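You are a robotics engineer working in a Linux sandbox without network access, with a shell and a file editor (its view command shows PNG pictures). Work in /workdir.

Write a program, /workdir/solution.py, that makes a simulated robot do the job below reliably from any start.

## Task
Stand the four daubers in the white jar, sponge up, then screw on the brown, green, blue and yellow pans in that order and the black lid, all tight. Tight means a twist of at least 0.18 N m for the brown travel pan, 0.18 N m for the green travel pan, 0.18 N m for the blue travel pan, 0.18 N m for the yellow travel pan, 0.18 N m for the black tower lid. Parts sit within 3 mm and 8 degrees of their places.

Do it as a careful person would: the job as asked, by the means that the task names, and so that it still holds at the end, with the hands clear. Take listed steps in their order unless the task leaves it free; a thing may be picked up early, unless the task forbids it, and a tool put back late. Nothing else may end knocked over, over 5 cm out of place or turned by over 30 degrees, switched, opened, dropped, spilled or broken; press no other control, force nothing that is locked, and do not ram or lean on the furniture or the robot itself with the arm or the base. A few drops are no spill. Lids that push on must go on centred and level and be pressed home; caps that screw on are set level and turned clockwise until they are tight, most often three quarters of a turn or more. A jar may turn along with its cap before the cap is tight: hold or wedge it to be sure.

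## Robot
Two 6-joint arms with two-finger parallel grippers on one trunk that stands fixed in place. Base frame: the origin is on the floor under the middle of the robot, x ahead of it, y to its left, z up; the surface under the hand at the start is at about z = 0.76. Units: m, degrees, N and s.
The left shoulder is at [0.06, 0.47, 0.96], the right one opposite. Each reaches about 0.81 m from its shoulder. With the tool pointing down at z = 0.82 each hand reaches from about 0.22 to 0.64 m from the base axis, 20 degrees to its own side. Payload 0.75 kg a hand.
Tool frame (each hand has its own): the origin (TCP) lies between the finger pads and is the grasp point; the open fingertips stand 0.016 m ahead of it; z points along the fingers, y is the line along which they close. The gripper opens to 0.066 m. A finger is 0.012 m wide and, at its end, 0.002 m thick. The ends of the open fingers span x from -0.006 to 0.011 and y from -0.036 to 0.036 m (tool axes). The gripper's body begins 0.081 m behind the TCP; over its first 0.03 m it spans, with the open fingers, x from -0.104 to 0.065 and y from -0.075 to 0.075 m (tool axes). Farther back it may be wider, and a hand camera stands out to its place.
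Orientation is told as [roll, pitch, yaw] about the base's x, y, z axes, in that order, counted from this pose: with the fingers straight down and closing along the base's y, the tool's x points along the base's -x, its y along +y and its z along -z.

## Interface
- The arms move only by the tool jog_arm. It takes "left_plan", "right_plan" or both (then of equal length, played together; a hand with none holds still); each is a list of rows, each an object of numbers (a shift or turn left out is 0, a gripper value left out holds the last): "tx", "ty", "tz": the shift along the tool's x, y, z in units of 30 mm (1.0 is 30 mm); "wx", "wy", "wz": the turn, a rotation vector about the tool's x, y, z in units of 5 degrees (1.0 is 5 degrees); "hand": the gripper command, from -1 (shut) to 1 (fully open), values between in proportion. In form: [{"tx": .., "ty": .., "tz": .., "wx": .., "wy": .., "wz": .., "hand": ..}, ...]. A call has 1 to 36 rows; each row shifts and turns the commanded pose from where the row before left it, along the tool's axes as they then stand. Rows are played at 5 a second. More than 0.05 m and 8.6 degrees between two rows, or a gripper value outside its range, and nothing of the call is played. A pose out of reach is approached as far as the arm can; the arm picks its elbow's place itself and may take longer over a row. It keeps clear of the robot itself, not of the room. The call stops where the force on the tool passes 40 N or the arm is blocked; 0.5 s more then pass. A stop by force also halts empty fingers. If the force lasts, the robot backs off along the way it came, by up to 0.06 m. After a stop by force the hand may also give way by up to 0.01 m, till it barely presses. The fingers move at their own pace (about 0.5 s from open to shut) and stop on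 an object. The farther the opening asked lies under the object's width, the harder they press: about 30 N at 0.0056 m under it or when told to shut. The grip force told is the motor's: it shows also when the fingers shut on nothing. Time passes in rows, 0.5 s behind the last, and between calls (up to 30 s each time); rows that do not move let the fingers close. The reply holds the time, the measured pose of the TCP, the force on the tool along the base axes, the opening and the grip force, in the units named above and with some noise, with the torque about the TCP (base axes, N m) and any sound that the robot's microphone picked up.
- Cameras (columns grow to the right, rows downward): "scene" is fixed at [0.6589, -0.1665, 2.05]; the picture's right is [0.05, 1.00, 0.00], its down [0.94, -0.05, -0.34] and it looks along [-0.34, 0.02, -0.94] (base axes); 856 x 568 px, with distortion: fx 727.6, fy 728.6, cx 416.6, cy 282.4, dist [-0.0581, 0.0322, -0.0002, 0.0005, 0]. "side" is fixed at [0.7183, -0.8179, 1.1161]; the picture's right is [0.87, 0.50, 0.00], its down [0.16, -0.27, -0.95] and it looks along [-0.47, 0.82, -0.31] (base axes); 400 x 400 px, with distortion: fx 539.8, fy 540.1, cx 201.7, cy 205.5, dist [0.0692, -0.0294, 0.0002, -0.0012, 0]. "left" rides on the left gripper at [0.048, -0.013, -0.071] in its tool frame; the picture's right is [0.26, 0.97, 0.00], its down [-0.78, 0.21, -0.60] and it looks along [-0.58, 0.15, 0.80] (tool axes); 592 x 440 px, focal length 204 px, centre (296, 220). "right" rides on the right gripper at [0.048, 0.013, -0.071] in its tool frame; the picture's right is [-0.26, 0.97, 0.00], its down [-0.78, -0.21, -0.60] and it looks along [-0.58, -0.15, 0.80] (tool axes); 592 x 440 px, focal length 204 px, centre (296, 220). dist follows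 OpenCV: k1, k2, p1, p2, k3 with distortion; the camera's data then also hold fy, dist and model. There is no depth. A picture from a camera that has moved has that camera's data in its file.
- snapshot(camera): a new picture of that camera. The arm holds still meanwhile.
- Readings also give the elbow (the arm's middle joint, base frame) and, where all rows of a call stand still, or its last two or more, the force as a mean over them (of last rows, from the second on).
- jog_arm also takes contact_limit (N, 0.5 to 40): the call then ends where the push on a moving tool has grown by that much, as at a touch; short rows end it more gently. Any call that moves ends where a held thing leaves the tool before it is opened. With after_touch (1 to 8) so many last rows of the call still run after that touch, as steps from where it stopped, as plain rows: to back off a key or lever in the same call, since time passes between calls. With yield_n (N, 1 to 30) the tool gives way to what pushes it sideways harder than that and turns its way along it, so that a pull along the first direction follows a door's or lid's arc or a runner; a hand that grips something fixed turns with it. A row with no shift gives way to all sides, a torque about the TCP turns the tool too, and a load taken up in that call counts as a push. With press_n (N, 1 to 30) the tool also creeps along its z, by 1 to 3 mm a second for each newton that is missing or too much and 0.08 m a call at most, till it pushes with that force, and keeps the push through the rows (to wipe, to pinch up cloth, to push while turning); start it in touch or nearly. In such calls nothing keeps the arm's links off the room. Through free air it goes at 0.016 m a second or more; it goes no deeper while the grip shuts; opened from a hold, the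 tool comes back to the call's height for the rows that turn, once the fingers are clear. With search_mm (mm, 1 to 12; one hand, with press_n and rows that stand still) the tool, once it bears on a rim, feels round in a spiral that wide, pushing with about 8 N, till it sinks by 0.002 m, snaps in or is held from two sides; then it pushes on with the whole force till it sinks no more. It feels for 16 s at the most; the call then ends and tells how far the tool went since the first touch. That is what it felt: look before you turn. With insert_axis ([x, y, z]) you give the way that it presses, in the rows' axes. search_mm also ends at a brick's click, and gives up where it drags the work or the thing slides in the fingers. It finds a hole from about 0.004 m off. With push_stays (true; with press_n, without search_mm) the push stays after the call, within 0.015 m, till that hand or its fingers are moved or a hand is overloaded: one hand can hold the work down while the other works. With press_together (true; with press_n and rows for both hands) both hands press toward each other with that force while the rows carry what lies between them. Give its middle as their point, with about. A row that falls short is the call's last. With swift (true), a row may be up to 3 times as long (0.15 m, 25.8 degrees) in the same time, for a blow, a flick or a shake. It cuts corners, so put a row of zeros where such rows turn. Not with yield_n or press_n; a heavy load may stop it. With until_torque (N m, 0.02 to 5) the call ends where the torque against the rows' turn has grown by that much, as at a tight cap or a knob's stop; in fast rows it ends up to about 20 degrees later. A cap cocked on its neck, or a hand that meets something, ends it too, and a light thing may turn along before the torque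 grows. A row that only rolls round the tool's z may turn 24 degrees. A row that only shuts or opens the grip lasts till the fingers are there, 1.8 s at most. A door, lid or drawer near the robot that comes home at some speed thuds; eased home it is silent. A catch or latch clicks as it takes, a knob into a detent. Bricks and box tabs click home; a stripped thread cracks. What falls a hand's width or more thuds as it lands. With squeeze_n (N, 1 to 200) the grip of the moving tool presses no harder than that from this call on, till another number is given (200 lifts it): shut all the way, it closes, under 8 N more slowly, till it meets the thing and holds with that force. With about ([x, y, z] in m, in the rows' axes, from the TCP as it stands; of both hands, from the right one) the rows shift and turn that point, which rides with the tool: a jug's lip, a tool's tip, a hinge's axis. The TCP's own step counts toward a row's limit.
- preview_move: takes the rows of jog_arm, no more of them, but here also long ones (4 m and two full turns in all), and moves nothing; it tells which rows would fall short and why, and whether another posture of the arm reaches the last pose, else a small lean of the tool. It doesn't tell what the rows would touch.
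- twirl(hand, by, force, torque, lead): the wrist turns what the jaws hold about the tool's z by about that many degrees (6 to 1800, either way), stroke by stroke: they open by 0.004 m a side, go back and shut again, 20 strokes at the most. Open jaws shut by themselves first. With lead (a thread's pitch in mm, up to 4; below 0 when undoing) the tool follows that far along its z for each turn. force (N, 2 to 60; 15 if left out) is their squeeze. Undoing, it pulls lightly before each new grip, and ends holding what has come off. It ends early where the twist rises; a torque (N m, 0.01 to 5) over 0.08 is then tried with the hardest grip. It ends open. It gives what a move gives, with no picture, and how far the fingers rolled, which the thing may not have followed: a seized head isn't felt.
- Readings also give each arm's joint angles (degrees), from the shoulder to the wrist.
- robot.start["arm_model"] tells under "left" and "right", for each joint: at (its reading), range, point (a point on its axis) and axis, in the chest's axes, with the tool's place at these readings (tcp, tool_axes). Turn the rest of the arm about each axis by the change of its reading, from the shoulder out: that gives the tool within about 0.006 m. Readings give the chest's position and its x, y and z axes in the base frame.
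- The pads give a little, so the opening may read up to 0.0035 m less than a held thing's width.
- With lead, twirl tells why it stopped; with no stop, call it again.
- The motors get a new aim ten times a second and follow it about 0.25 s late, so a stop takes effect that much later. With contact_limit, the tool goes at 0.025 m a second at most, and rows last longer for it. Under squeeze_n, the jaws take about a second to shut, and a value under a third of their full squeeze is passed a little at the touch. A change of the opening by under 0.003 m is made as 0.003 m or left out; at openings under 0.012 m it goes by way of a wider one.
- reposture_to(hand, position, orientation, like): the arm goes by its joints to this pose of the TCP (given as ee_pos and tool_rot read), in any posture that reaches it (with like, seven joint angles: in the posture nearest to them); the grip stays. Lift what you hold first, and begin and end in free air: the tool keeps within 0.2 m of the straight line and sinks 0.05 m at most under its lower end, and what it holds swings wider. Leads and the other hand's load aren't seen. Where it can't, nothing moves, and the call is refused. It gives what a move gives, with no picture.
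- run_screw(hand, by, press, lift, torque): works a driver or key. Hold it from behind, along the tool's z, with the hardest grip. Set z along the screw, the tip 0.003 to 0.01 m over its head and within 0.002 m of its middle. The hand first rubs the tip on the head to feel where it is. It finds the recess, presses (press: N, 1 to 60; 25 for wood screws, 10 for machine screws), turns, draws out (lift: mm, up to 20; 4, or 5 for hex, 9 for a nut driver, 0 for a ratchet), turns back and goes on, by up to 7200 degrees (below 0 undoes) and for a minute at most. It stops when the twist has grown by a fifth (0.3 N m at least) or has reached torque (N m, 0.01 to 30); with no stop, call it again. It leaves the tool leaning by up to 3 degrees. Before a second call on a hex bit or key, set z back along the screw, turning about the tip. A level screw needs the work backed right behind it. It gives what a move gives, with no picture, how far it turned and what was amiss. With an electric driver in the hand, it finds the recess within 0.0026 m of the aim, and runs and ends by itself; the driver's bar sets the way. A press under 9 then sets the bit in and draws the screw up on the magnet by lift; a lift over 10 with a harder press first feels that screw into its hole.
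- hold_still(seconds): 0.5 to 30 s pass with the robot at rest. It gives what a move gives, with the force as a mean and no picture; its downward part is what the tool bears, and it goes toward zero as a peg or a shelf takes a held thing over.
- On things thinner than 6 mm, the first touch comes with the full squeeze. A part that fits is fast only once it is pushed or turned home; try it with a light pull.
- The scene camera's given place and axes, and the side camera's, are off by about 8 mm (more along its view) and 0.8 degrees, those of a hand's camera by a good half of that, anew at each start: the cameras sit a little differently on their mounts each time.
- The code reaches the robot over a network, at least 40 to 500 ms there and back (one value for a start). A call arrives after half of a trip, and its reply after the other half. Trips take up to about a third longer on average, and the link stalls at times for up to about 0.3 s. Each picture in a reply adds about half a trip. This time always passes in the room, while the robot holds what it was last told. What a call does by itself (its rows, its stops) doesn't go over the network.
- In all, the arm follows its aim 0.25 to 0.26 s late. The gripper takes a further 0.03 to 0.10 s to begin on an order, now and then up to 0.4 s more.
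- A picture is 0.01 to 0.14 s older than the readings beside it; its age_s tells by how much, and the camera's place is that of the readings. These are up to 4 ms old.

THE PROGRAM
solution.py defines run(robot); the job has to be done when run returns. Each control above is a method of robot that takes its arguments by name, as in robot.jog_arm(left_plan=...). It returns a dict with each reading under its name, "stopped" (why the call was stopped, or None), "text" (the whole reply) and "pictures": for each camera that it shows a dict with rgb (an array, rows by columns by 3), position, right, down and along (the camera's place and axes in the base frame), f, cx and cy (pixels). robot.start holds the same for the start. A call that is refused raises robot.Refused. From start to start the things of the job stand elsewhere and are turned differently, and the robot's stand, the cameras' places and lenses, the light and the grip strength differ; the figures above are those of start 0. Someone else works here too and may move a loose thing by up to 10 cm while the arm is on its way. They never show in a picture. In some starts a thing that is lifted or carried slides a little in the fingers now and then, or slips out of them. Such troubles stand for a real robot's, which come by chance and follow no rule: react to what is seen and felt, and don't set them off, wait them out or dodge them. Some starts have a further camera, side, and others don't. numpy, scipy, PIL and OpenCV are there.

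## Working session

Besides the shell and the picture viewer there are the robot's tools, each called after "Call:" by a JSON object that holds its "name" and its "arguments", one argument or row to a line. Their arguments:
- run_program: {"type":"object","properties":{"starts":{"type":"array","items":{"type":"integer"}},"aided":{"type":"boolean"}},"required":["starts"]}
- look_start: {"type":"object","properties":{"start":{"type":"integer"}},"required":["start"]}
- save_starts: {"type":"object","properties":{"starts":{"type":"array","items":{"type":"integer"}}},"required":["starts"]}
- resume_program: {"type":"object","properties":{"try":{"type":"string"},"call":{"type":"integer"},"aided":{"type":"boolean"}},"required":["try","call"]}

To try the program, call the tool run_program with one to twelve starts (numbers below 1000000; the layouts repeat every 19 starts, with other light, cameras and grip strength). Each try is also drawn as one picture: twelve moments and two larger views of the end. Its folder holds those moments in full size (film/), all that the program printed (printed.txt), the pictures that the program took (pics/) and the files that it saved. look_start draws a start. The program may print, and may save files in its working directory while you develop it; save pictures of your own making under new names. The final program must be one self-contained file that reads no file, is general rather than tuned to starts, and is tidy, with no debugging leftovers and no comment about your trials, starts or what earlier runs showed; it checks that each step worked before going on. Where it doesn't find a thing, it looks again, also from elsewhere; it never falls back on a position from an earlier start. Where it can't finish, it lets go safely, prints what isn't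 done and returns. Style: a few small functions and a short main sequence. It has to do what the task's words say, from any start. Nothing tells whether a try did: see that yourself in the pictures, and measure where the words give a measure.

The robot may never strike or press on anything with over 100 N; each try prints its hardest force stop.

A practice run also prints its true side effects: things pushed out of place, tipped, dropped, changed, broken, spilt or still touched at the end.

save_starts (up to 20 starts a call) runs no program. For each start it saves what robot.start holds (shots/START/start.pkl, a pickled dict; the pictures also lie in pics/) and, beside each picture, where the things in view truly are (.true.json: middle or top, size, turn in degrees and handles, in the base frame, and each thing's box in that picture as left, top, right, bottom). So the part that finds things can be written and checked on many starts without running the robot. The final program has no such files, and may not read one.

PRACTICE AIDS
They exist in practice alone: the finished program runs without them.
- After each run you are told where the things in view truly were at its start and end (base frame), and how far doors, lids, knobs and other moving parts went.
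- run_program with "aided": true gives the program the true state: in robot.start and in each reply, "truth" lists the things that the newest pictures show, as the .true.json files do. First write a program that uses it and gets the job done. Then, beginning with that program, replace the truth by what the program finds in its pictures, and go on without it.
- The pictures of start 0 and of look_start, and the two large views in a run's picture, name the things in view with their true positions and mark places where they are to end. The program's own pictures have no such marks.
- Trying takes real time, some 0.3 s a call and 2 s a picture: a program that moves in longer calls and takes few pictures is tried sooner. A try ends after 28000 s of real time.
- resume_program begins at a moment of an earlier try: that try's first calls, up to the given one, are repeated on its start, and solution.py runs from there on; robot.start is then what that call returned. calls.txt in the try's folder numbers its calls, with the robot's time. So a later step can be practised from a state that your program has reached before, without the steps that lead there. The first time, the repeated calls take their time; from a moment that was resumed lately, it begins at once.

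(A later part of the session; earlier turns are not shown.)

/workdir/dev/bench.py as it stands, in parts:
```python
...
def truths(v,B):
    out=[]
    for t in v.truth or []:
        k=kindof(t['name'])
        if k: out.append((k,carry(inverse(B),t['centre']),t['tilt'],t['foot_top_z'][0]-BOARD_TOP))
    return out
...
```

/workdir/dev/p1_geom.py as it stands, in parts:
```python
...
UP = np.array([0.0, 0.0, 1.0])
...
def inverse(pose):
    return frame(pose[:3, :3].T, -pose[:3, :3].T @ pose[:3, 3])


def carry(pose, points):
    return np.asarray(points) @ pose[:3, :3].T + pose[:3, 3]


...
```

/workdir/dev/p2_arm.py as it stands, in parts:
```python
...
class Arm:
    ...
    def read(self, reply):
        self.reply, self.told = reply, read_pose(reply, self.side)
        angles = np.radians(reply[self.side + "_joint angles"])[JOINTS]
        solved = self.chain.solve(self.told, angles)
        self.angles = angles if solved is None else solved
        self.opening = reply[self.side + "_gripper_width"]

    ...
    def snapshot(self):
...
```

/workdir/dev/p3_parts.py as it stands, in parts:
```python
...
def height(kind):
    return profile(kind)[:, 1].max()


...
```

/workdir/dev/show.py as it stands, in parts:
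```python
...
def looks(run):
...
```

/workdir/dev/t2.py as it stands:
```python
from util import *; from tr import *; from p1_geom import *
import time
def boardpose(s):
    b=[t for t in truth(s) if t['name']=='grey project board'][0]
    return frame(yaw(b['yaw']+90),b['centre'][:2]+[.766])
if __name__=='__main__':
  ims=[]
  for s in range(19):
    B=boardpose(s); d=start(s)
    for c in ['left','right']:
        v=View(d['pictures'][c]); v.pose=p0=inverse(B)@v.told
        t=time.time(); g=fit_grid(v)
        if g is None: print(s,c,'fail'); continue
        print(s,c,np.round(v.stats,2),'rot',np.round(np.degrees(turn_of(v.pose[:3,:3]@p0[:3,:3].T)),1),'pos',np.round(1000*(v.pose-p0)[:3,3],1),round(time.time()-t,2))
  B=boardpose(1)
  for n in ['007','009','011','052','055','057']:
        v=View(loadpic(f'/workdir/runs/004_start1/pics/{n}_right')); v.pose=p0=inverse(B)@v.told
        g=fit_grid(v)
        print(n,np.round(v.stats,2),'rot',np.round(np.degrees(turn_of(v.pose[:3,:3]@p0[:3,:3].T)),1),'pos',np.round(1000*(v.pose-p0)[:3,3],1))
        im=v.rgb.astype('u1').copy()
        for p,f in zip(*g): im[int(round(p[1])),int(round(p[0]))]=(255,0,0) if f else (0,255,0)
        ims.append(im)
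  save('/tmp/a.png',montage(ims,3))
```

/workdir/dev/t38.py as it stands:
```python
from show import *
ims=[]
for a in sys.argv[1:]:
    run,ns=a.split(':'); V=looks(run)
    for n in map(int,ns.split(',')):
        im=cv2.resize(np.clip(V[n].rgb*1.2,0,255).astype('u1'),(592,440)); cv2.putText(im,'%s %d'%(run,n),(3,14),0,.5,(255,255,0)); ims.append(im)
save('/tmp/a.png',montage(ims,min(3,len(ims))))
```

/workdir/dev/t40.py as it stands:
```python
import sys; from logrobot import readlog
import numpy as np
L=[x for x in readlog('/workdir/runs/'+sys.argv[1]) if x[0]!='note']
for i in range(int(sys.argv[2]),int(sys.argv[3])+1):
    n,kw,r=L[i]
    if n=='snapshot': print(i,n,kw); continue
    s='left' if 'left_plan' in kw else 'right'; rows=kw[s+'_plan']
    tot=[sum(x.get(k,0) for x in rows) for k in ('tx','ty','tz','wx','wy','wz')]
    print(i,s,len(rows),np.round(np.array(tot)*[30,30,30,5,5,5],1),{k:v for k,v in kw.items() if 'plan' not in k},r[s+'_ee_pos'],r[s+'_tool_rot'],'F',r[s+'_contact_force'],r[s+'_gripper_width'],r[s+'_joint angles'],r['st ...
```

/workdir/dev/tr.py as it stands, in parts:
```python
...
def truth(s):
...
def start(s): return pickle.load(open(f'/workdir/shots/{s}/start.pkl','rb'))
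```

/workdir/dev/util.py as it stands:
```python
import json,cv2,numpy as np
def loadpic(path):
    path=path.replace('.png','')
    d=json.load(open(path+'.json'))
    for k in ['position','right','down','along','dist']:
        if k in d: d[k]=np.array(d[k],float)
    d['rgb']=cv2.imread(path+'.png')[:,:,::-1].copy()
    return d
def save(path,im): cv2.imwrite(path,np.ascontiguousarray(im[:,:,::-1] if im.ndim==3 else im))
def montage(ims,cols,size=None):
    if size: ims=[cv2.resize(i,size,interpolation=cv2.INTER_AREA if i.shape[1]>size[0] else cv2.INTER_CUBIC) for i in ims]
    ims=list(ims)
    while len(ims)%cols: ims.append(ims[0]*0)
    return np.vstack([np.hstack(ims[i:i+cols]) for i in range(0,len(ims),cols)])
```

```bash
cd /workdir; grep -vE "^   (move|look) " runs/035_start16/dbg.txt | cut -c1-190 | awk '/TROUBLE the brown does not/{f=1} 1' | sed -n '1,400p' | grep -nE "TROUBLE|SEAT|run down|survey|== step|tower|^move|bad grip|slots|  in " | cut -c1-170
```

```text
3:survey jar[ 23 139] bro[  93 -173] gre[-51 128] blu[ -91 -197] yel[114 195]t11 lid[-46 -13] dau[-15 -72] dau[   5 -159] dau[ 79 -58] dau[-58 204]
4:== step 0 0 call 18 pic 8
5:move jar left Grip(along=0.014, opening=0.066, lean=36) 350 to [-75. -75.   0.]
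9:survey jar[-76 -75] bro[  93 -173] gre[-51 128] blu[ -91 -197] yel[114 195]t11 lid[-46 -13] dau[-15 -72] dau[ 79 -58] dau[   5 -159] dau[-58 204]
10:== step 0 0 call 38 pic 11
15:   slots 15.0 0.46 [40, 23, 21, 37]
17:   in [-0.7 -1.5 20.4]
20:   slots 15.0 0.41 [97, 22, 22, 36]
21:survey jar[-77 -77] bro[  93 -173] gre[-51 128] blu[ -91 -197] yel[114 195]t11 lid[-46 -13] dau[ 79 -58] dau[   5 -159] dau[-58 204]
22:== step 1 0 call 73 pic 17
26:TROUBLE the dauber has slipped in the fingers at call 86 pic 19
28:survey jar[-77 -77] bro[  93 -173] gre[-51 128] blu[ -91 -197] yel[114 195]t11 lid[-46 -13] dau[ 79 -58] dau[ 16 -72] dau[-58 204]
29:== step 1 0 call 104 pic 21
34:   slots 14.0 0.41 [96, 22, 21, 35]
36:   in [ 2.3 -0.3 20.2]
39:   slots 15.0 0.36 [96, 22, 20, 95]
40:survey jar[-77 -80] bro[  93 -173] gre[-51 128] blu[ -91 -197] yel[114 195]t11 lid[-46 -13] dau[ 79 -58] dau[-58 204]
41:== step 2 0 call 136 pic 27
46:   slots 16.0 0.38 [96, 23, 22, 95]
48:   in [-0.2  1.3 21.1]
51:   slots 16.0 0.38 [96, 101, 21, 94]
52:survey jar[-78 -80] bro[  93 -173] gre[-51 128] blu[ -91 -197] yel[114 195]t11 lid[-46 -13] dau[-58 204]
53:== step 3 0 call 173 pic 33
54:move dauber left Grip(along=0.0185, opening=0.026, lean=0) 310 to [-75.  45.   0.]
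62:   slots 16.0 0.38 [97, 101, 23, 94]
64:   in [ 0.6 -0.7 21.1]
67:   slots 16.0 0.37 [95, 100, 101, 93]
68:survey jar[-79 -82] bro[  93 -173] gre[-51 128] blu[ -91 -197] yel[114 195]t11 lid[-46 -13]
69:== step 4 0 call 225 pic 41
70:move jar right Grip(along=0.014, opening=0.066, lean=0) 50 to [ -60. -105.    0.]
74:survey jar[ -61 -104] bro[  93 -173] gre[-51 128] blu[ -91 -197] yel[114 195]t11 lid[-46 -13]
75:== step 4 0 call 248 pic 44
82:   SEAT brown [ 0.  -0.6  9.1] [0.7 0.5 6.3] [0.9 0.7 6.3] az 49
87:   SEAT brown [ 0.5 -0.3  8.7] [ 0.  -0.6  6.1] [0.5 0.1 6.4] az 49
92:   SEAT brown [-0.7 -0.6  8.2] [1.5 0.5 5.8] [1.8 0.9 6. ] az 49
97:   SEAT brown [-0.3  0.2  7.5] [0.5 1.4 6.4] [1.7 2.9 6.3] az 49
102:   SEAT brown [0.1 0.3 8.5] [0.4 0.1 6.6] [1.2 0.9 6.5] az 49
107:   SEAT brown [1.2 0.9 9.3] [2.  1.7 6.6] [2.4 2.1 6.5] az 49
112:   SEAT brown [0.3 0.6 8.2] [2.  2.5 6.6] [2.4 2.9 6.6] az 49
117:   SEAT brown [-0.2 -0.3  8.6] [-0.4  0.4  6.4] [-0.   0.8  6.4] az 49
122:   SEAT brown [ 0.6 -0.2  8.9] [1.3 0.6 6.1] [1.6 1.  6.1] az 49
127:   SEAT brown [-0.9 -0.4  8. ] [0.7 1.4 6.5] [1.  1.7 6.5] az 49
128:TROUBLE the brown does not go onto the neck at call 447 pic 75
130:survey jar[-50 -92] bro[  49 -121] gre[-51 128] blu[ -91 -197] yel[114 195]t11 lid[-46 -12]
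131:== step 4 0 call 461 pic 77
135:TROUBLE the brown has slipped in the fingers at call 473 pic 79
137:survey jar[-50 -93] bro[  13 -180] blu[ -91 -197] lid[-46 -13] yel[114 195]t11 gre[-51 128]
138:== step 4 0 call 494 pic 85
145:   SEAT brown [ 0.3 -0.   8.8] [0.5 0.8 6. ] [0.9 1.3 6.1] az 49
150:   SEAT brown [-0.2  0.1  8.6] [-0.   0.7  6.1] [1.4 2.8 6.1] az 49
155:   SEAT brown [ 0.  -0.9  9.1] [ 0.1 -0.5  4.5] [1.8 1.4 4.3] az 49
158:TROUBLE the jar is not where it was at call 561 pic 96
160:survey bro[  20 -178] gre[-51 129] blu[ -91 -197] yel[114 195]t10 lid[-46 -12]
161:== step 4 0 call 589 pic 106
162:move brown right Grip(along=0.0095, opening=0.066, lean=0) 30 to [ -60. -105.    0.]
166:survey bro[ -61 -105] gre[-51 129] blu[ -91 -197] yel[114 195]t10 lid[-46 -12]
167:== step 4 0 call 631 pic 117
171:TROUBLE the brown has slipped in the fingers at call 646 pic 120
173:survey bro[ -12 -117] gre[-51 129] blu[ -91 -196] yel[114 195]t10 lid[-46 -12]
174:== step 4 0 call 680 pic 130
192:   tower [ -11.2 -114.4   28.7] tilt [0.7 0.1] level 29.2 q 1.00
193:survey bro[ -11 -114] gre[-51 129] blu[ -91 -196] yel[114 195]t10 lid[-46 -12]
194:== step 4 1 call 819 pic 142
195:move green left Grip(along=0.0095, opening=0.066, lean=0) 300 to [-60.  60.   0.]
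205:   SEAT green [0.6 0.3 7.9] [0.9 0.7 5. ] [2.8 2.4 2.3] az 43
207:   run down [6.1 4.1 0.4] [  -4.8 -110.4   43.6] tilt [-1.9 -1.3]
214:   tower [  -9.7 -110.2   44.6] tilt [-2.1 -0.7] level 43.2 q 1.00
215:survey gre[ -10 -110] blu[ -91 -196] yel[115 196]t10 lid[-46 -12]
216:== step 4 2 call 949 pic 156
223:   SEAT blue [ 0.6 -0.3  9. ] [-1.3  0.2  3.7] [1.6 2.7 3.4] az 44
225:   run down [5.1 0.8 0.7] [  -5.1 -109.5   57.9] tilt [-2.3 -0.4]
234:   tower [  -8.5 -106.6   58.9] tilt [-1.1 -0.9] level 57.2 q 1.00
235:survey blu[  -9 -106] yel[115 196]t10 lid[-46 -12]
236:== step 4 3 call 1065 pic 169
237:move yellow left Grip(along=0.0095, opening=0.066, lean=12) 0 to [-60.  60.   0.]
244:TROUBLE the yellow has slipped in the fingers at call 1101 pic 173
246:survey blu[  -9 -106] yel[ -78 -181] lid[-46 -12]
247:== step 4 3 call 1115 pic 175
251:TROUBLE the yellow has slipped in the fingers at call 1129 pic 177
253:survey blu[  -9 -107] yel[ -77 -179] lid[-46 -13]
254:== step 4 3 call 1148 pic 181
261:   SEAT yellow [-0.7  0.3  9.4] [-1.2  0.1  3.3] [-0.   1.2  3.3] az 44
263:   run down [6.3 0.2 0.4] [  -2.3 -106.7   71.6] tilt [-1.5  0.8]
270:   tower [  -8.  -103.1   72.9] tilt [-3.  -0.3] level 71.2 q 1.00
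271:survey yel[  -9 -102] lid[-46 -12]
272:== step 4 4 call 1241 pic 193
279:   SEAT lid [-0.6 -0.3  8.2] [1.3 1.7 5.5] [1.9 2.1 5.5] az 44
282:TROUBLE the yellow is not where it was at call 1276 pic 198
```

```bash
cd /workdir; grep -vE "^   (move|look) " runs/035_start13/dbg.txt | tail -22 | cut -c1-190; grep -B6 -A6 TROUBLE runs/035_start10/dbg.txt | cut -c1-190;  grep -B3 -A3 TROUBLE runs/035_start14/dbg.txt | cut -c1-190
```

```text
   run down [6.1 2.  0.5] [-69.1  62.   29.7] tilt [-1.  -1.2]
   load 49 [ 2.1 -0.1 22.1] tilt [0.9 0.2] was [ 2.2 -0.1 22.5] tilt [ 0.2 -0.2] q 0.97
 5:0.08/0.02 10:0.11/-0.01 15:0.10/0.00 20:0.09/-0.05 25:0.10/-0.01 30:0.10/-0.05 35:0.10/0.02 40:0.13/0.00 45:0.06/-0.03 50:0.05/-0.04 55:0.07/0.01
   load 51 [ 2.1 -0.1 22. ] tilt [1.  0.2] was [ 2.1 -0.1 22.1] tilt [0.9 0.2] q 0.97
 5:0.07/-0.08 10:0.13/-0.10 15:0.08/-0.07 20:0.10/-0.04 25:0.06/-0.09 30:0.11/-0.03 35:0.10/-0.04 40:0.07/-0.01 45:0.13/-0.06 50:0.24/-0.16 53:0.31/-0.17
   load 52 [ 2.1 -0.1 22.1] tilt [0.9 0.2] was [ 2.1 -0.1 22. ] tilt [1.  0.2] q 0.96
 5:0.31/-0.22 6.25:0.29/-0.26 9.25:0.33/-0.31 10.5:0.38/-0.30 11.75:0.41/-0.32 13:0.42/-0.32 14.25:0.37/-0.32 15.5:0.35/-0.34 16.75:0.41/-0.30 18:0.56/-0.44
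   load 53 [ 2.1  0.  22.1] tilt [ 0.9 -0.3] was [ 2.1 -0.1 22.1] tilt [0.9 0.2] q 0.94
   seen brown [-76.1  60.6  29.2] tilt [-0.  0.] moved [-0.9  0.6 -0.1]
   tower [-75.9  60.6  28.6] tilt [-1.2  0.2] level 29.2 q 1.00
survey bro[-77  61] gre[ 58 242] blu[ 111 -215]t12 yel[ -77 -104] lid[97 33]
== step 4 1 call 326 pic 55
TROUBLE there is no way to move the green at call 326 pic 55
survey bro[-77  61] gre[ 58 242] blu[ 111 -215]t12 yel[ -77 -104] lid[97 33]
== step 4 1 call 327 pic 56
TROUBLE there is no way to move the green at call 327 pic 56
survey bro[-76  60] blu[ 112 -215]t11 yel[ -76 -105] lid[98 32] gre[ 58 241]
== step 4 1 call 340 pic 62
TROUBLE there is no way to move the green at call 340 pic 62
survey bro[-77  61] gre[ 58 242] blu[ 111 -215]t12 yel[ -77 -104] lid[97 33]
== step 4 1 call 341 pic 63
TROUBLE there is no way to move the green at call 341 pic 63
   tower [-74.2  11.6  72.5] tilt [-1.7 -1.2] level 71.2 q 1.00
survey yel[-75  13] lid[  -1 -117]
== step 4 4 call 566 pic 93
   seen lid [  -0.7 -118.1   -0. ] tilt [-0. -0.] moved [-0.1 -0.8 -0. ]
   grip 0.0522 32.3 [ 0.9 -0.  -0. ]
   load 95 [ 3.9  0.3 21.5] tilt [0.2 1.4] was [ 3.9 -0.  21.5] tilt [-0.5  0. ] q 0.36
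TROUBLE the lid has slipped in the fingers at call 579 pic 95
   load 96 [ 5.  -0.  21.5] tilt [-0.1  0.6] was [ 3.9 -0.  21.5] tilt [-0.5  0. ] q 0.97
survey yel[-75  13] lid[-75 -87]
== step 4 4 call 595 pic 97
   seen lid [-74.7 -88.1  -0. ] tilt [-0. -0.] moved [ 0.  -1.2 -0. ]
   grip 0.0522 32.9 [-0.2 -1.  -0.3]
   load 99 [ 1.3  0.2 21.1] tilt [1.1 0.1] was [ 2.8 -0.  21.2] tilt [-0.   0.2] q 0.51
== step 1 0 call 76 pic 17
move dauber right Grip(along=0.012, opening=0.026, lean=90) 0 to [ -75.  -180.     7.2]
   still dauber q 0.20 colour 0.00 [5.7 1.6 0. ]
TROUBLE the dauber is not where it was at call 79 pic 18
survey jar[-43 -32] bro[  52 -242] gre[ 62 226] blu[ -63 -101] yel[19 79] lid[101 -33] dau[128 173] dau[-123  -60]t90 dau[-116   62]t90
== step 1 0 call 85 pic 19
move dauber right Grip(along=0.012, opening=0.026, lean=90) 0 to [ -75.  -180.     7.2]
--
   SEAT brown [-0.6 -0.5  9.2] [1.9 1.2 3.8] [3.  3.  3.6] az 52
   load 52 [ 2.3  0.1 22.8] tilt [ 1.2 -0.6] was [ 2.4  0.3 22.6] tilt [ 0.3 -1.1] q 0.98
   still jar q 0.12 colour 0.09 [ 1.   1.3 -0. ]
TROUBLE the jar is not where it was at call 316 pic 52
   load 53 [ 2.1 -0.  22.8] tilt [ 1.6 -0.5] was [ 2.3  0.1 22.8] tilt [ 1.2 -0.6] q 1.00
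survey bro[-75  62] gre[ 62 226] blu[ -63 -100] yel[19 80] lid[101 -32]
== step 4 0 call 343 pic 61
```

```bash
cd /workdir/dev; python t38.py 035_start16:38,39,41,42,43,46,47,48,49; grep -vE "^   (move|look) " ../runs/035_start16/dbg.txt | sed -n '60,100p' | cut -c1-170
```

```text
   load 37 [ 0.5 -0.2 31.1] tilt [-0.2  0.1] was [ 4.3 -0.  31.3] tilt [0.1 0.1] q 1.00
   seen jar [-76.9 -80.4   0. ] tilt [ 0.  -0.1] moved [ 0.7 -0.4  0. ]
   slots 16.0 0.38 [97, 101, 23, 94]
   load 38 [ 0.3 -0.3 30.9] tilt [0.1 0.1] was [ 0.5 -0.2 31.1] tilt [-0.2  0.1] q 1.00
   in [ 0.6 -0.7 21.1]
   load 39 [ 0.6 -0.3 30.9] tilt [0.2 0.1] was [ 0.3 -0.3 30.9] tilt [0.1 0.1] q 0.61
   seen jar [-78.  -82.2   0. ] tilt [ 0.  -0.1] moved [-1.1 -1.8  0. ]
   slots 16.0 0.37 [95, 100, 101, 93]
survey jar[-79 -82] bro[  93 -173] gre[-51 128] blu[ -91 -197] yel[114 195]t11 lid[-46 -13]
== step 4 0 call 225 pic 41
move jar right Grip(along=0.014, opening=0.066, lean=0) 50 to [ -60. -105.    0.]
   seen jar [-78.  -82.2  -0. ] tilt [-0.  -0.1] moved [ 0.6 -0.4 -0. ]
   grip 0.0527 22.0 [ 0.4 -0.5  0.3]
   load 43 [ 0.5  0.  24.4] tilt [ 0.4 -0.2] was [ 3.4  0.  26.3] tilt [ 0.1 -0.1] q 0.77
survey jar[ -61 -104] bro[  93 -173] gre[-51 128] blu[ -91 -197] yel[114 195]t11 lid[-46 -13]
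== step 4 0 call 248 pic 44
   seen brown [  93.2 -173.3    0.1] tilt [-0. -0.] moved [ 0.3 -0.5  0.1]
   grip 0.0521 22.3 [0.4 0.5 1.2]
   load 46 [ 0.7  0.  22.5] tilt [-0.1 -0.6] was [ 3.4 -0.  22.7] tilt [0.1 0. ] q 0.96
   seen jar [ -60.  -104.3    0.1] tilt [-0.   0.2] moved [ 0.6 -0.3  0.1]
   load 47 [ 0.6  0.3 22. ] tilt [ 0.6 -1.3] was [ 0.7  0.  22.5] tilt [-0.1 -0.6] q 0.98
   load 48 [ 0.6  0.4 21.9] tilt [ 0.6 -1.5] was [ 0.6  0.3 22. ] tilt [ 0.6 -1.3] q 0.96
   SEAT brown [ 0.  -0.6  9.1] [0.7 0.5 6.3] [0.9 0.7 6.3] az 49
   load 49 [ 0.7  0.2 22.4] tilt [ 0.3 -1.1] was [ 0.6  0.4 21.9] tilt [ 0.6 -1.5] q 0.99
   seen jar [ -59.8 -104.1    0. ] tilt [0.  0.1] moved [ 0.2  0.2 -0. ]
   load 50 [ 0.6  0.3 22. ] tilt [ 0.8 -1.4] was [ 0.7  0.2 22.4] tilt [ 0.3 -1.1] q 0.98
   load 51 [ 0.5  0.4 22. ] tilt [ 0.9 -1.5] was [ 0.6  0.3 22. ] tilt [ 0.8 -1.4] q 0.96
   SEAT brown [ 0.5 -0.3  8.7] [ 0.  -0.6  6.1] [0.5 0.1 6.4] az 49
   load 52 [ 0.7  0.2 22.4] tilt [ 0.4 -1.1] was [ 0.5  0.4 22. ] tilt [ 0.9 -1.5] q 0.99
   seen jar [ -58.9 -103.2    0. ] tilt [0.  0.2] moved [0.9 1.  0. ]
   load 53 [ 0.6  0.3 22. ] tilt [ 0.9 -1.4] was [ 0.7  0.2 22.4] tilt [ 0.4 -1.1] q 0.97
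   load 54 [ 0.5  0.4 22. ] tilt [ 1.1 -1.5] was [ 0.6  0.3 22. ] tilt [ 0.9 -1.4] q 0.96
   SEAT brown [-0.7 -0.6  8.2] [1.5 0.5 5.8] [1.8 0.9 6. ] az 49
   load 55 [ 0.4  0.1 22. ] tilt [ 2.3 -0.8] was [ 0.5  0.4 22. ] tilt [ 1.1 -1.5] q 0.97
   seen jar [ -58.  -102.3    0. ] tilt [-0.   0.1] moved [0.8 0.8 0. ]
   load 56 [ 0.3  0.2 21.7] tilt [ 2.8 -1.1] was [ 0.4  0.1 22. ] tilt [ 2.3 -0.8] q 0.98
   load 57 [ 0.3  0.3 21.7] tilt [ 2.9 -1.2] was [ 0.3  0.2 21.7] tilt [ 2.8 -1.1] q 0.96
   SEAT brown [-0.3  0.2  7.5] [0.5 1.4 6.4] [1.7 2.9 6.3] az 49
   load 58 [ 0.4  0.1 22. ] tilt [ 2.4 -0.7] was [ 0.3  0.3 21.7] tilt [ 2.9 -1.2] q 0.97
   seen jar [-55.7 -99.4   0. ] tilt [0.  0.2] moved [2.3 2.9 0. ]
   load 59 [ 0.3  0.3 21.7] tilt [ 2.6 -1.2] was [ 0.4  0.1 22. ] tilt [ 2.4 -0.7] q 0.97
```

View /tmp/a.png

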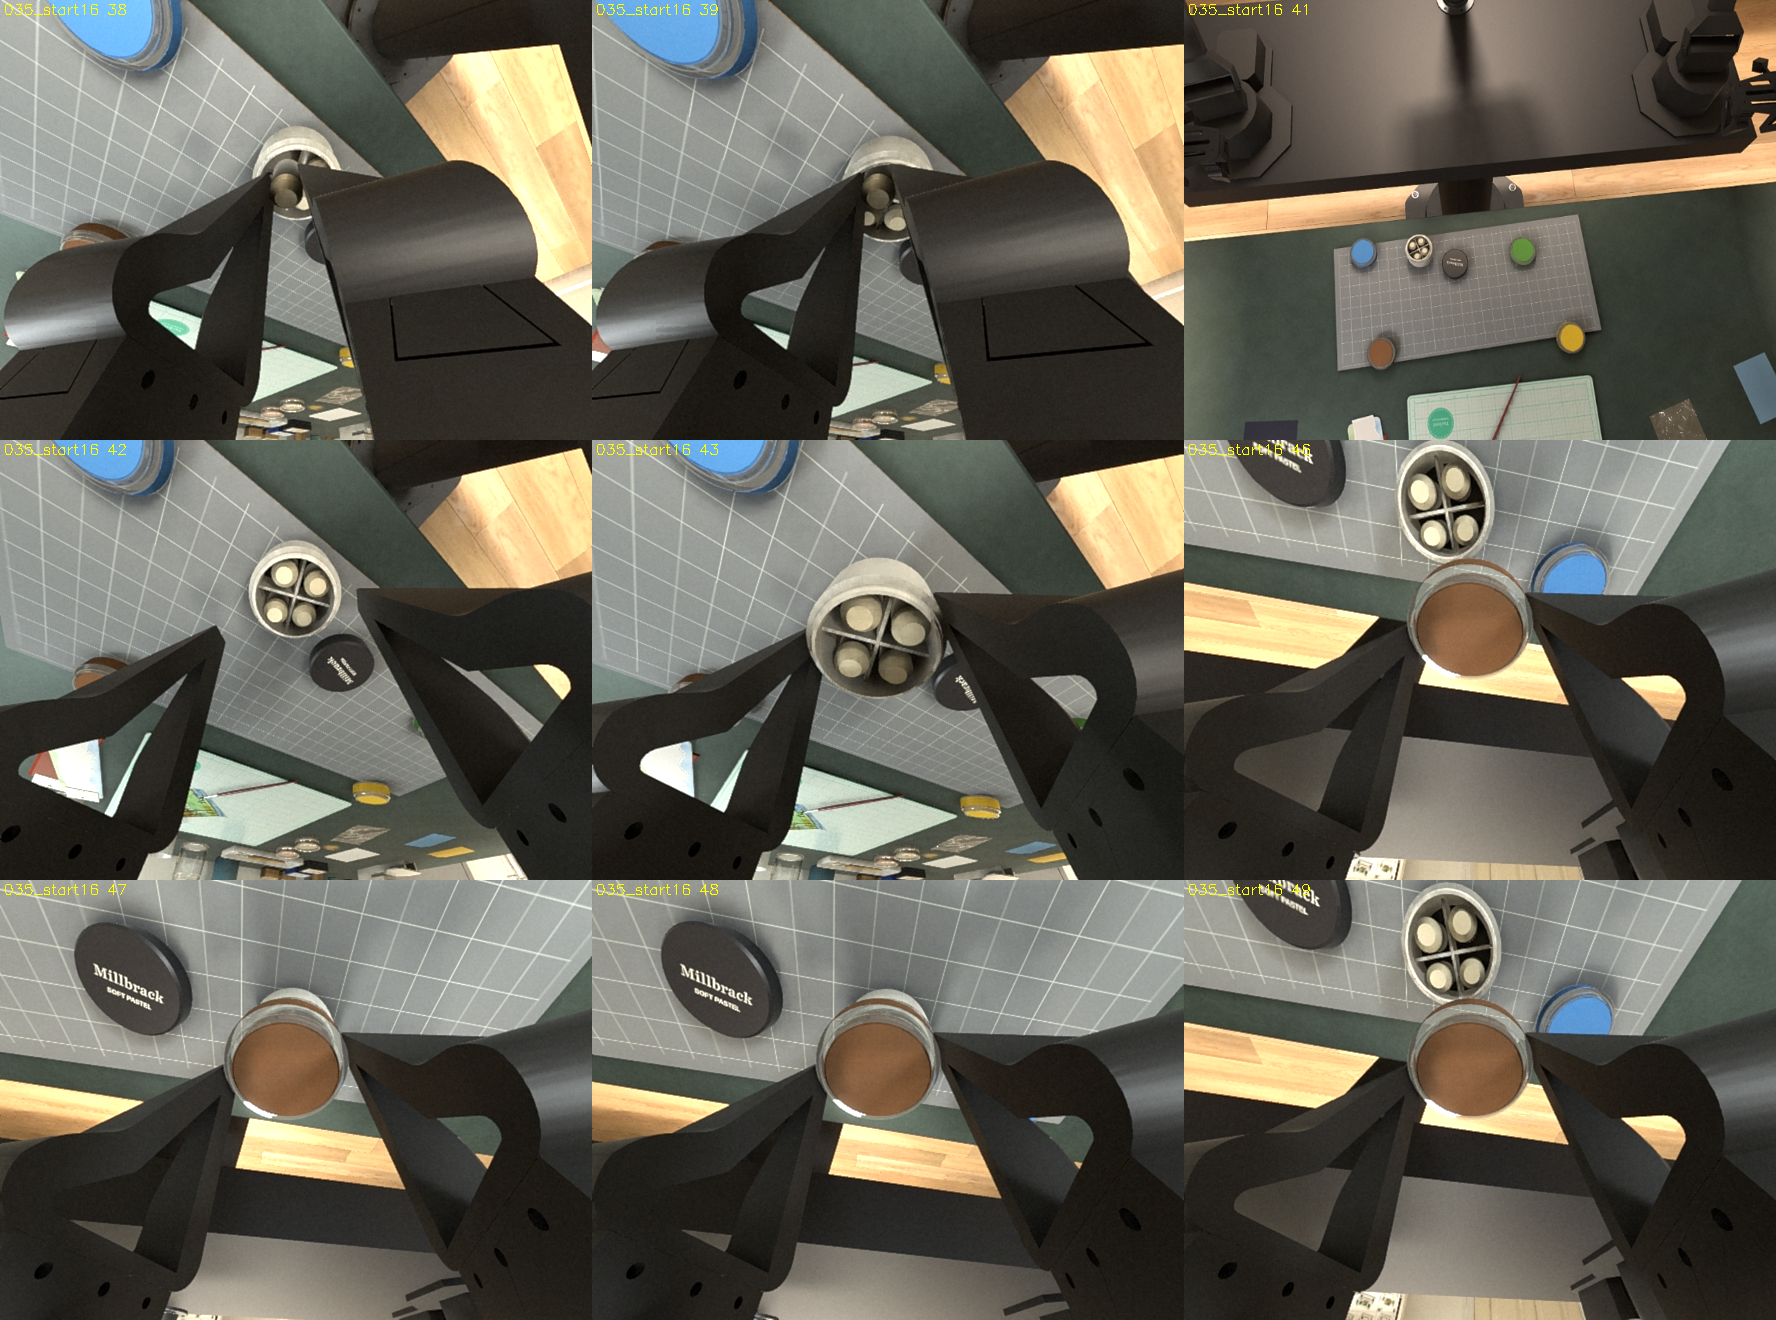

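```bash
cd /workdir/dev; cat bench.py; head -3 ../runs/035_start16/dbg.txt | cut -c1-200; grep -h calibrated\ right ../runs/03[45]_*/dbg.txt | cut -c1-150; grep -E "look (4[0-9]|5[0-9]) |no grid" ../runs/035_start16/dbg.txt | head -30; python - <<'EOF'
from show import *
V=looks('035_start16')
print(V[48].truth[:3]); print(V[48].f, V[48].centre)
EOF
```

```text
"""bench.py run... : detection on the logged pictures against the truth"""
from show import *; from t36 import kindof; import t2,re,sys,pickle
def truths(v,B):
    out=[]
    for t in v.truth or []:
        k=kindof(t['name'])
        if k: out.append((k,carry(inverse(B),t['centre']),t['tilt'],t['foot_top_z'][0]-BOARD_TOP))
    return out
def check(v,B,tag,hand):
    T=truths(v,B); jar=[c for k,c,_,_ in T if k=='jar']
    for kind in ['jar','dauber']+CAPS:
        def resting(k,c,z):
            if k=='dauber': return z<.002
            above=[1 for k2,c2,_,z2 in T if k2!='dauber' and norm((c2-c)[:2])<.03 and z2>z+.005]
            return not above and (z<.002 or any(norm((c-j)[:2])<.003 for j in jar) and all(z2<.002 for k2,c2,_,z2 in T if k2=='jar') and abs((z-FIRST_LEVEL+.004)%TIER-.004)<.003)
        want=[(c,t,z) for k,c,t,z in T if k==kind and resting(k,c,z)]
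        if hand:
            p=lambda c:v.project(c[None])
            want=[w for w in want if norm((w[0]-v.tool[:3,3])[:2])<(.06 if v.tool[2,3]<.15 else .15) and v.shows(v.project(w[0]+np.array([yaw(a)[:,0] for a in range(0,360,30)])*radius(kind))).mean()>.8 and w[0][2]<v.tool[2,3]-.04]
        if not want: continue
        level=want[0][2] if want[0][2]>.01 else 0.
        if level: level=cap_level(CAPS.index(kind))
        found=find_parts(kind,v,level); mid=lambda p:carry(p.pose,UP*height(kind)/2)
        if kind=='dauber': found=[p for p in found if all(norm((p.top-j)[:2])>.027 for j in jar)]
        for c,t,z in want:
            d=[norm((mid(p)-c)[:2]) for p in found]; N[hand]+=1
            if not d or min(d)>.005: print(tag,kind,'MISS',c*1e3,t,'%.0f'%(1e3*min(d+[.999])))
            elif (found[int(np.argmin(d))].tilt>45)!=(t>45): print(tag,kind,'POSE',c*1e3,t)
        for i,p in enumerate(found):
            if all(norm((mid(p)-c)[:2])>.02 for k,c,_,_ in T if k==kind): print(tag,kind,'FALSE rank',i,'of',len(want),mid(p)*1e3,int(p.tilt))
N=[0,0]
for a in sys.argv[1:]:
    if a=='starts':
        for s in list(range(19))+list(range(100,120)):
            st=pickle.load(open(f'/workdir/shots/{s}/start.pkl','rb')); v=View(st['pictures']['scene']); find_board(v)
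            from tr import truth
            v.truth=truth(s); check(v,t2.boardpose(s),'start %d'%s,0)
        continue
    V=looks(a); B=t2.boardpose(int(re.search(r'start(\d+)',a)[1])%19); pose=None
    for n,v in V.items():
        b=[t for t in v.truth or [] if 'project board' in t['name']]
        if b and n==1: B=frame(B[:3,:3],np.r_[b[0]['centre'][:2],BOARD_TOP])
        if v.cam=='scene':
            if pose is None: find_board(v); pose=v.pose
            v.pose=pose; check(v,B,'%s %d scene'%(a,n),0)
        elif hasattr(v,'tool'): check(v,B,'%s %d'%(a,n),1)
print(N)
calibrated left 3 3 [-0.4  1.  -0.7] [-0.   0.1 -0.   1.5 -0.2  0.3  0.  -0.   0.4] [-11.   -2.8  -0.1]
calibrated right 3 3 [-6.9  2.2 -0.7] [ 0.1 -0.   0.4  1.2  0.6  3.5  0.1  0.   0.4] [-7.9 -9.9  3.8]
survey jar[ 23 139] bro[  93 -173] gre[-51 128] blu[ -91 -197] yel[114 195]t11 lid[-46 -13] dau[-15 -72] dau[   5 -159] dau[ 79 -58] dau[-58 204]
calibrated right 3 3 [-5.  -3.7  0.6] [-0.   0.1 -0.1 -2.9  0.1  0.7 -0.1 -0.   0. ] [22.7 13.2 -0.6]
calibrated right 3 3 [ 0.1 -1.3 -5.4] [-0.1 -0.1  0.   1.1 -1.9 -1.2  0.1  0.  -0.3] [ 4.4 -0.3 -0.1]
calibrated right 3 3 [-1.5 -1.  -0.8] [-0.2  0.1  0.1  1.1  1.   0.3 -0.   0.1 -0.9] [ 4.7 11.1  1.3]
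calibrated right 3 3 [-2.6  0.8  3.2] [-0.5  0.   0.1  4.1  0.5  0.7  0.2  0.  -1.2] [ 14.1 -20.5   1.4]
calibrated right 3 3 [-6.7  4.1  4.4] [ 0.1 -0.1 -0.1 -0.6  0.6 -2.7  0.1  0.   0.3] [ 0.  -2.8  0.2]
calibrated right 3 3 [ 0.1  5.3 -0. ] [ 0.  -0.2 -0.  -2.1 -0.4 -0.   0.  -0.1  0.5] [ -3.8 -20.2  -1. ]
calibrated right 3 3 [ 1.4 -3.2 -1.6] [-0.2 -0.1  0.   4.4  0.  -4.   0.2  0.1  0.2] [ 20.7 -18.2   2.1]
calibrated right 3 3 [ 3.5 -1.4  7.8] [-0.   0.2 -0.   1.1  2.9  0.4 -0.1  0.   0.1] [15.1 16.6  0.7]
calibrated right 3 3 [ 4.4  1.6 -7.2] [-0.1  0.1  0.  -1.7  1.9  2.8 -0.1 -0.  -0.4] [12.4  4.4 -1. ]
calibrated right 3 3 [-1.9 -5.6 -5.1] [-0.2  0.1 -0.1  3.1 -1.2 -4.5  0.1  0.1  0. ] [ 17.8 -15.4   2.3]
calibrated right 3 3 [1.2 2.7 2.4] [-0.4  0.1 -0.1  4.9 -1.1  3.3  0.1  0.1 -1. ] [21.7  1.6  1.9]
calibrated right 3 3 [-5.3  0.7 -2.2] [ 0.  -0.   0.   0.6  1.2  0.8  0.1  0.1  0. ] [-14.3 -16.4   0.2]
calibrated right 3 3 [-6.9  2.2 -0.7] [ 0.1 -0.   0.4  1.2  0.6  3.5  0.1  0.   0.4] [-7.9 -9.9  3.8]
calibrated right 3 3 [-5.8  3.5  0.2] [-0.1 -0.   0.1  1.1  0.1 -0.6  0.1  0.  -0.5] [ -0.6 -10.1   0.6]
calibrated right 3 3 [-2.2  1.7 -0.3] [-0.   0.2 -0.   0.   3.2 -2.4 -0.  -0.   0.7] [ 18.8 -18.4   0.4]
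calibrated right 3 3 [ 0.1  5.3 -0. ] [ 0.  -0.2  0.  -2.1 -0.5 -0.   0.  -0.   0.4] [ -3.7 -20.3  -0.8]
calibrated right 3 3 [-1.5 -3.1 -5.1] [-0.2  0.2 -0.   1.1  2.5 -2.3  0.   0.  -0.1] [14.8 -8.1  1.1]
   look 46 [-3.6 -2.6 -0.1]
   (no grid)
[{'name': 'white dauber jar', 'centre': [0.332, -0.142, 0.783], 'size': [0.055, 0.055, 0.034], 'yaw': 20.0, 'tilt': 0, 'foot_top_z': [0.766, 0.8]}, {'name': 'dauber', 'centre': [0.337, -0.129, 0.784], 'size': [0.015, 0.015, 0.028], 'yaw': 123.0, 'tilt': 0, 'foot_top_z': [0.77, 0.798]}, {'name': 'dauber', 'centre': [0.345, -0.146, 0.784], 'size': [0.015, 0.015, 0.028], 'yaw': 122.0, 'tilt': 0, 'foot_top_z': [0.77, 0.798]}]
203.9 [295.5 219.5]
```

```bash
cd /workdir/dev; cat > t42.py <<'EOF'
from show import *; from bench import truths
import t2,re
run=sys.argv0=os.environ['R'] if False else None
EOF
cat > t42.py <<'EOF'
import sys; args=sys.argv[1:]; sys.argv=sys.argv[:1]
from show import *; from bench import truths
import t2,re
run=args[0]; V=looks(run); B=t2.boardpose(int(re.search(r'start(\d+)',run)[1])%19)
D=open('/workdir/runs/%s/dbg.txt'%run).read()
for n in map(int,args[2:]):
    v=V[n]; T={k:(c,t) for k,c,t,z in truths(v,B)}; k=args[1]
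    m=re.search(r'load %d \[(.*?)\]'%n,D)
    s=''
    if m and k in T:
        p=np.array(m[1].split(),float)/1e3; est=carry(v.tool,p)+UP*height(k)/2
        s='est-true %s true in tool %s'%((est-T[k][0])*1e3,carry(inverse(v.tool),T[k][0]-UP*height(k)/2)*1e3)+' meas %s'%(p*1e3)
    print(n,'tool',sh(v.tool),k,T.get(k,[0])[0]*1e3,T.get(k,[0,0])[1],'jar',T['jar'][0]*1e3 if 'jar' in T else '',s)
EOF
python t42.py 035_start16 brown 45 46 47 48 49 50 51 52 53 54; python t42.py 035_start15 brown $(grep -B6 "SEAT brown" ../runs/035_start15/dbg.txt | grep -oP "load \K\d+")
```

```text
[0, 0]
45 tool [  91.7 -175.7   68.5] tilt [-1.  -0.9] brown [  94.  -172.4    9. ] 0 jar [ -59.7 -104.    17. ] 
46 tool [-101.7 -126.1   95.6] tilt [ 0.8 -0.1] brown [-100.4 -125.6   84. ] 1 jar [ -59.7 -104.    17. ] est-true [-0.3 -0.3 -1.6] true in tool [ 1.1 -0.1 20.9] meas [ 0.7  0.  22.5]
47 tool [ -58.4 -103.2   66.9] tilt [-0.4  0.5] brown [ -57.6 -102.1   55. ] 1 jar [ -59.7 -104.    17. ] est-true [-0.3 -1.  -0.8] true in tool [ 1.2 -0.5 21.2] meas [ 0.6  0.3 22. ]
48 tool [ -59.6 -103.1   59.9] tilt [0.2 1.8] brown [ -58.6 -102.    48. ] 2 jar [ -59.7 -104.    17. ] est-true [-0.2 -0.5 -0.7] true in tool [ 1.   0.  21.2] meas [ 0.6  0.4 21.9]
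49 tool [ -99.6 -122.2   94.9] tilt [-0.1 -0. ] brown [ -98.3 -121.6   83. ] 0 jar [ -59.7 -104.    17. ] est-true [-0.6 -0.4 -1.3] true in tool [ 1.4  0.1 21.1] meas [ 0.7  0.2 22.4]
50 tool [ -58.5 -103.2   67.6] tilt [0.3 1.1] brown [ -57.6 -102.1   56. ] 1 jar [ -59.7 -104.    17. ] est-true [-0.1 -0.8 -1.1] true in tool [ 1.  -0.4 20.9] meas [ 0.6  0.3 22. ]
51 tool [ -59.2 -103.2   59.7] tilt [0.3 2. ] brown [ -57.6 -102.1   48. ] 2 jar [ -59.7 -104.    17. ] est-true [-0.9 -0.6 -1.1] true in tool [ 1.6  0.2 21. ] meas [ 0.5  0.4 22. ]
52 tool [ -99.6 -122.4   94.7] tilt [ 0. -0.] brown [ -98.3 -121.6   83. ] 0 jar [ -58.6 -103.    17. ] est-true [-0.5 -0.7 -1.4] true in tool [ 1.5 -0.2 21. ] meas [ 0.7  0.2 22.4]
53 tool [ -58.7 -103.3   67.8] tilt [-0.2  1.2] brown [ -57.6 -102.1   56. ] 1 jar [ -58.6 -103.    17. ] est-true [-0.5 -0.8 -0.9] true in tool [ 1.4 -0.3 21.1] meas [ 0.6  0.3 22. ]
54 tool [ -58.3 -104.4   59.5] tilt [0.6 1.6] brown [ -56.6 -103.1   48. ] 1 jar [ -58.6 -103.    17. ] est-true [-0.9 -0.8 -1.2] true in tool [ 1.6 -0.  20.8] meas [ 0.5  0.4 22. ]
[0, 0]
34 tool [ 32.8 -27.8  94.5] tilt [ 0.5 -1. ] brown [ 36.1 -27.3  82. ] 1 jar [ 75.6 -13.6  17. ] est-true [ 0.5 -0.  -0.3] true in tool [ 3.2  0.1 21.8] meas [ 3.7  0.3 22.1]
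35 tool [ 71.4 -12.4  68.7] tilt [0.9 0.4] brown [ 75.6 -11.6  56. ] 1 jar [ 75.6 -13.6  17. ] est-true [-0.3  0.5 -0.3] true in tool [ 3.8  0.7 22.1] meas [ 3.7  0.2 22.4]
36 tool [ 71.2 -13.7  61.1] tilt [0.4 0.8] brown [ 74.6 -12.6  49. ] 1 jar [ 75.6 -13.6  17. ] est-true [ 0.2  0.1 -1.1] true in tool [ 3.4  0.2 21.4] meas [ 3.6  0.2 22.5]
37 tool [ 34.8 -28.   96.5] tilt [0.2 0.1] brown [ 38.1 -27.3  84. ] 0 jar [ 76.6 -12.7  17. ] est-true [ 0.4  0.2 -0.5] true in tool [ 3.2  0.3 21.8] meas [ 3.6  0.3 22.3]
38 tool [ 74.5 -11.7  70.4] tilt [1.2 1. ] brown [ 78.7 -10.8  58. ] 1 jar [ 76.6 -12.7  17. ] est-true [-0.1  0.5 -0.6] true in tool [ 3.7  0.6 21.8] meas [ 3.7  0.1 22.4]
39 tool [ 72.4 -12.8  60. ] tilt [0.4 1. ] brown [ 76.6 -11.7  48. ] 1 jar [ 76.6 -12.7  17. ] est-true [-0.6  0.3 -1.2] true in tool [ 4.1  0.5 21.3] meas [ 3.6  0.1 22.5]
```

```bash
cd /workdir/dev; python t40.py 035_start16 262 292 | cut -c1-330
```

```text
262 right 6 [1.4 0.1 1.2 0.1 0.1 0.1] {} [0.3325, -0.1369, 0.8327] [-0.1, 1.1, -149.8] F [1.5, 2.5, -0.3] 0.0521 [50.9, 25.3, 0.0, 100.0, -0.4, 53.6, -159.1] None []
263 snapshot {'camera': 'right'}
264 right 6 [-2.7  0.   6.7  0.6  0.8 -0.1] {} [0.329, -0.1389, 0.8258] [-0.8, 1.7, -149.9] F [1.1, 1.3, -1.5] 0.0521 [50.9, 25.0, 0.0, 102.1, 0.1, 50.9, -159.4] None []
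265 right 6 [1.4 0.1 0.7 0.  0.  0. ] {} [0.331, -0.138, 0.8267] [-0.6, 1.9, -149.7] F [0.4, -0.5, -0.8] 0.0521 [50.9, 25.2, 0.0, 101.7, -0.2, 51.1, -159.4] None []
266 right 6 [ 0.5 -0.   1.   0.1 -0.   0.1] {} [0.3314, -0.1364, 0.8258] [-1.0, 2.1, -150.0] F [1.4, 1.1, -0.4] 0.0521 [50.8, 25.3, 0.0, 101.6, 0.2, 50.7, -159.4] None []
267 snapshot {'camera': 'right'}
268 right 6 [-1.9  0.5 -0.2  0.1 -0.1 -0.1] {} [0.33, -0.1386, 0.8244] [-0.9, 1.8, -150.0] F [1.4, 2.2, -0.9] 0.0521 [50.8, 25.3, 0.0, 102.1, 0.2, 50.6, -159.4] None []
269 right 4 [ 0.8 -0.2 -0.8 -0.   0.6 -0.1] {} [0.3319, -0.1379, 0.8244] [-0.7, 2.4, -149.6] F [2.8, 3.1, -1.8] 0.0521 [50.8, 25.2, 0.0, 102.1, -0.2, 50.1, -159.5] None []
270 right 8 [-0.   0.   8.3  0.2 -0.6  0.2] {} [0.3327, -0.137, 0.8215] [-1.3, 2.2, -150.1] F [0.2, 0.0, 4.5] 0.0521 [50.5, 25.7, 0.0, 101.9, 0.6, 49.7, -159.9] None []
271 right 8 [0 0 0 0 0 0] {'press_n': 4, 'push_stays': True} [0.3329, -0.1368, 0.8215] [-1.4, 2.3, -150.1] F [0.2, -0.7, 6.2] 0.0521 [50.5, 25.7, 0.0, 101.9, 0.6, 49.7, -159.9] None []
272 right 7 [  1.   -0.4 -20.1  -0.    0.    0.1] {} [0.3316, -0.138, 0.8336] [-1.2, 1.8, -150.1] F [1.9, 1.4, -1.7] 0.0521 [50.5, 24.4, 0.0, 101.3, 0.6, 52.2, -159.9] None []
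273 right 6 [ 1.9 -0.4 -8.   0.2  0.5  0. ] {} [0.3334, -0.1377, 0.8416] [-1.2, 2.5, -150.2] F [1.9, 2.6, -1.4] 0.0521 [50.5, 23.5, 0.0, 101.2, 0.3, 52.6, -159.6] None []
274 right 7 [-44.   -4.  -20.3  -1.7  -1.3  -0.1] {} [0.2923, -0.1571, 0.8609] [0.4, 1.1, -149.9] F [1.9, 1.7, -0.5] 0.0521 [53.8, 16.1, 0.0, 108.7, -1.0, 54.4, -155.8] None []
275 snapshot {'camera': 'right'}
276 right 8 [41.9  3.1 26.7  1.   0.5 -0.1] {} [0.3303, -0.1372, 0.8354] [-0.5, 1.6, -149.8] F [3.2, 3.7, -1.5] 0.0521 [51.0, 24.4, 0.0, 101.0, -0.2, 52.9, -159.2] None []
277 right 6 [ 0.7  0.5  1.2  0.1 -0.   0.1] {} [0.33, -0.1377, 0.8334] [-0.4, 1.3, -149.7] F [-2.2, -0.1, -0.2] 0.0521 [51.0, 24.7, 0.0, 100.9, -0.1, 53.1, -159.3] None []
278 right 4 [ 0.9  0.1 -0.6 -0.3  0.5 -0.5] {} [0.3326, -0.1367, 0.8334] [-0.3, 2.0, -149.5] F [2.4, 3.9, -1.5] 0.0521 [50.9, 24.7, 0.0, 100.9, -0.6, 52.4, -159.3] None []
279 snapshot {'camera': 'right'}
280 right 6 [-2.5  0.1  7.3  0.6  0.1  0.5] {} [0.3297, -0.1393, 0.8265] [-0.7, 1.9, -149.9] F [0.5, 0.1, -1.1] 0.0521 [50.8, 24.9, 0.0, 102.2, -0.1, 50.8, -159.3] None []
281 right 6 [ 1.3 -0.3  0.8  0.1  0.   0.1] {} [0.3299, -0.1392, 0.8265] [-0.6, 1.9, -149.9] F [-2.1, -2.6, -0.2] 0.0521 [50.8, 25.0, 0.0, 102.1, -0.1, 51.0, -159.3] None []
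282 right 6 [ 1.2 -0.3  0.8  0.1  0.   0.1] {} [0.3315, -0.1365, 0.8255] [-1.1, 2.3, -150.2] F [2.3, 1.7, -0.7] 0.0521 [50.7, 25.3, 0.0, 101.8, 0.3, 50.4, -159.3] None []
283 snapshot {'camera': 'right'}
284 right 6 [-2.   0.2 -0.2 -0.   0.  -0.2] {} [0.3296, -0.1394, 0.8258] [-0.8, 2.1, -149.9] F [0.5, 1.2, -0.4] 0.0521 [50.8, 24.9, 0.0, 102.5, 0.0, 50.3, -159.3] None []
285 right 6 [ 1.4 -0.3  1.1  0.1 -0.   0.1] {} [0.3306, -0.1363, 0.8241] [-1.1, 2.0, -150.0] F [0.7, 2.1, -1.0] 0.0521 [50.8, 25.5, 0.0, 101.8, 0.4, 50.4, -159.6] None []
286 right 4 [ 0.5  0.4 -0.5 -0.3  0.3 -0.4] {} [0.3327, -0.1371, 0.8241] [-0.7, 2.4, -149.5] F [1.0, 1.6, -1.9] 0.0521 [50.8, 25.5, 0.0, 101.8, -0.3, 50.2, -159.6] None []
287 right 8 [-0.5 -0.1  7.7  0.3 -0.3  0.5] {} [0.3323, -0.1376, 0.8214] [-1.1, 2.3, -150.3] F [-2.9, -1.7, 5.0] 0.0521 [50.6, 25.7, 0.0, 102.1, 0.2, 49.7, -159.3] None []
288 right 8 [0 0 0 0 0 0] {'press_n': 4, 'push_stays': True} [0.3327, -0.1369, 0.8217] [-1.1, 2.5, -150.3] F [-1.5, -3.1, 6.0] 0.0521 [50.6, 25.7, 0.0, 102.0, 0.2, 49.5, -159.3] None []
289 right 7 [  1.   -0.3 -20.1  -0.    0.    0.1] {} [0.3322, -0.1373, 0.8337] [-1.0, 2.0, -150.3] F [-0.3, 0.4, -1.8] 0.0521 [50.6, 24.5, 0.0, 101.3, 0.2, 51.9, -159.3] None []
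290 right 6 [ 0.9 -0.1 -8.1  0.1  0.5  0. ] {} [0.3335, -0.1365, 0.8422] [-1.2, 2.7, -150.2] F [1.5, 3.0, -0.8] 0.0521 [50.6, 23.4, 0.0, 101.2, 0.2, 52.4, -159.4] None []
291 right 7 [-43.8  -3.6 -20.1  -1.5  -1.5  -0.2] {} [0.2923, -0.1572, 0.8606] [0.4, 1.2, -150.0] F [0.0, 0.3, -0.5] 0.0521 [53.8, 16.0, 0.0, 108.8, -1.1, 54.2, -155.6] None []
292 snapshot {'camera': 'right'}
```

```bash
cd /workdir; grep -n "press_n" runs/035_start16/calls.txt | head -3 | cut -c1-200; cat > solution.py <<'EOF'
def run(robot):
    def show(tag):
        for cam in ("right",):
            r = robot.snapshot(camera=cam)
            print(tag, [(t['name'][:6], t['centre'], t['tilt'], t['yaw'], t['foot_top_z']) for t in r['truth'] if t['name'].startswith(('white', 'brown'))])
    show('start')
    r = robot.snapshot(camera="scene")
    print([(t['name'][:6], t['centre'], t['tilt'], t['foot_top_z']) for t in r['truth'] if 'dauber' in t['name']])
    for i in range(6):
        r = robot.jog_arm(right_plan=[{"wz": 1.4}] * 6 + [{}, {}], about=[0.0006, 0.0004, 0], press_n=4, push_stays=True)
        print(r['right_ee_pos'], r['right_tool_rot'], r['right_contact_force'], r['right_moment'])
        show(i)
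EOF
```

```text
(no output)
```

```bash
cd /workdir; sed -n 266,276p runs/035_start16/calls.txt | cut -c1-200
```

```text
266 516.4 s jog_arm
267 516.6 s snapshot
268 518.7 s jog_arm
269 520.2 s jog_arm
270 522.5 s jog_arm
271 524.8 s jog_arm
272 526.9 s jog_arm
273 528.8 s jog_arm
274 530.9 s jog_arm
275 531.1 s snapshot
276 533.7 s jog_arm
```

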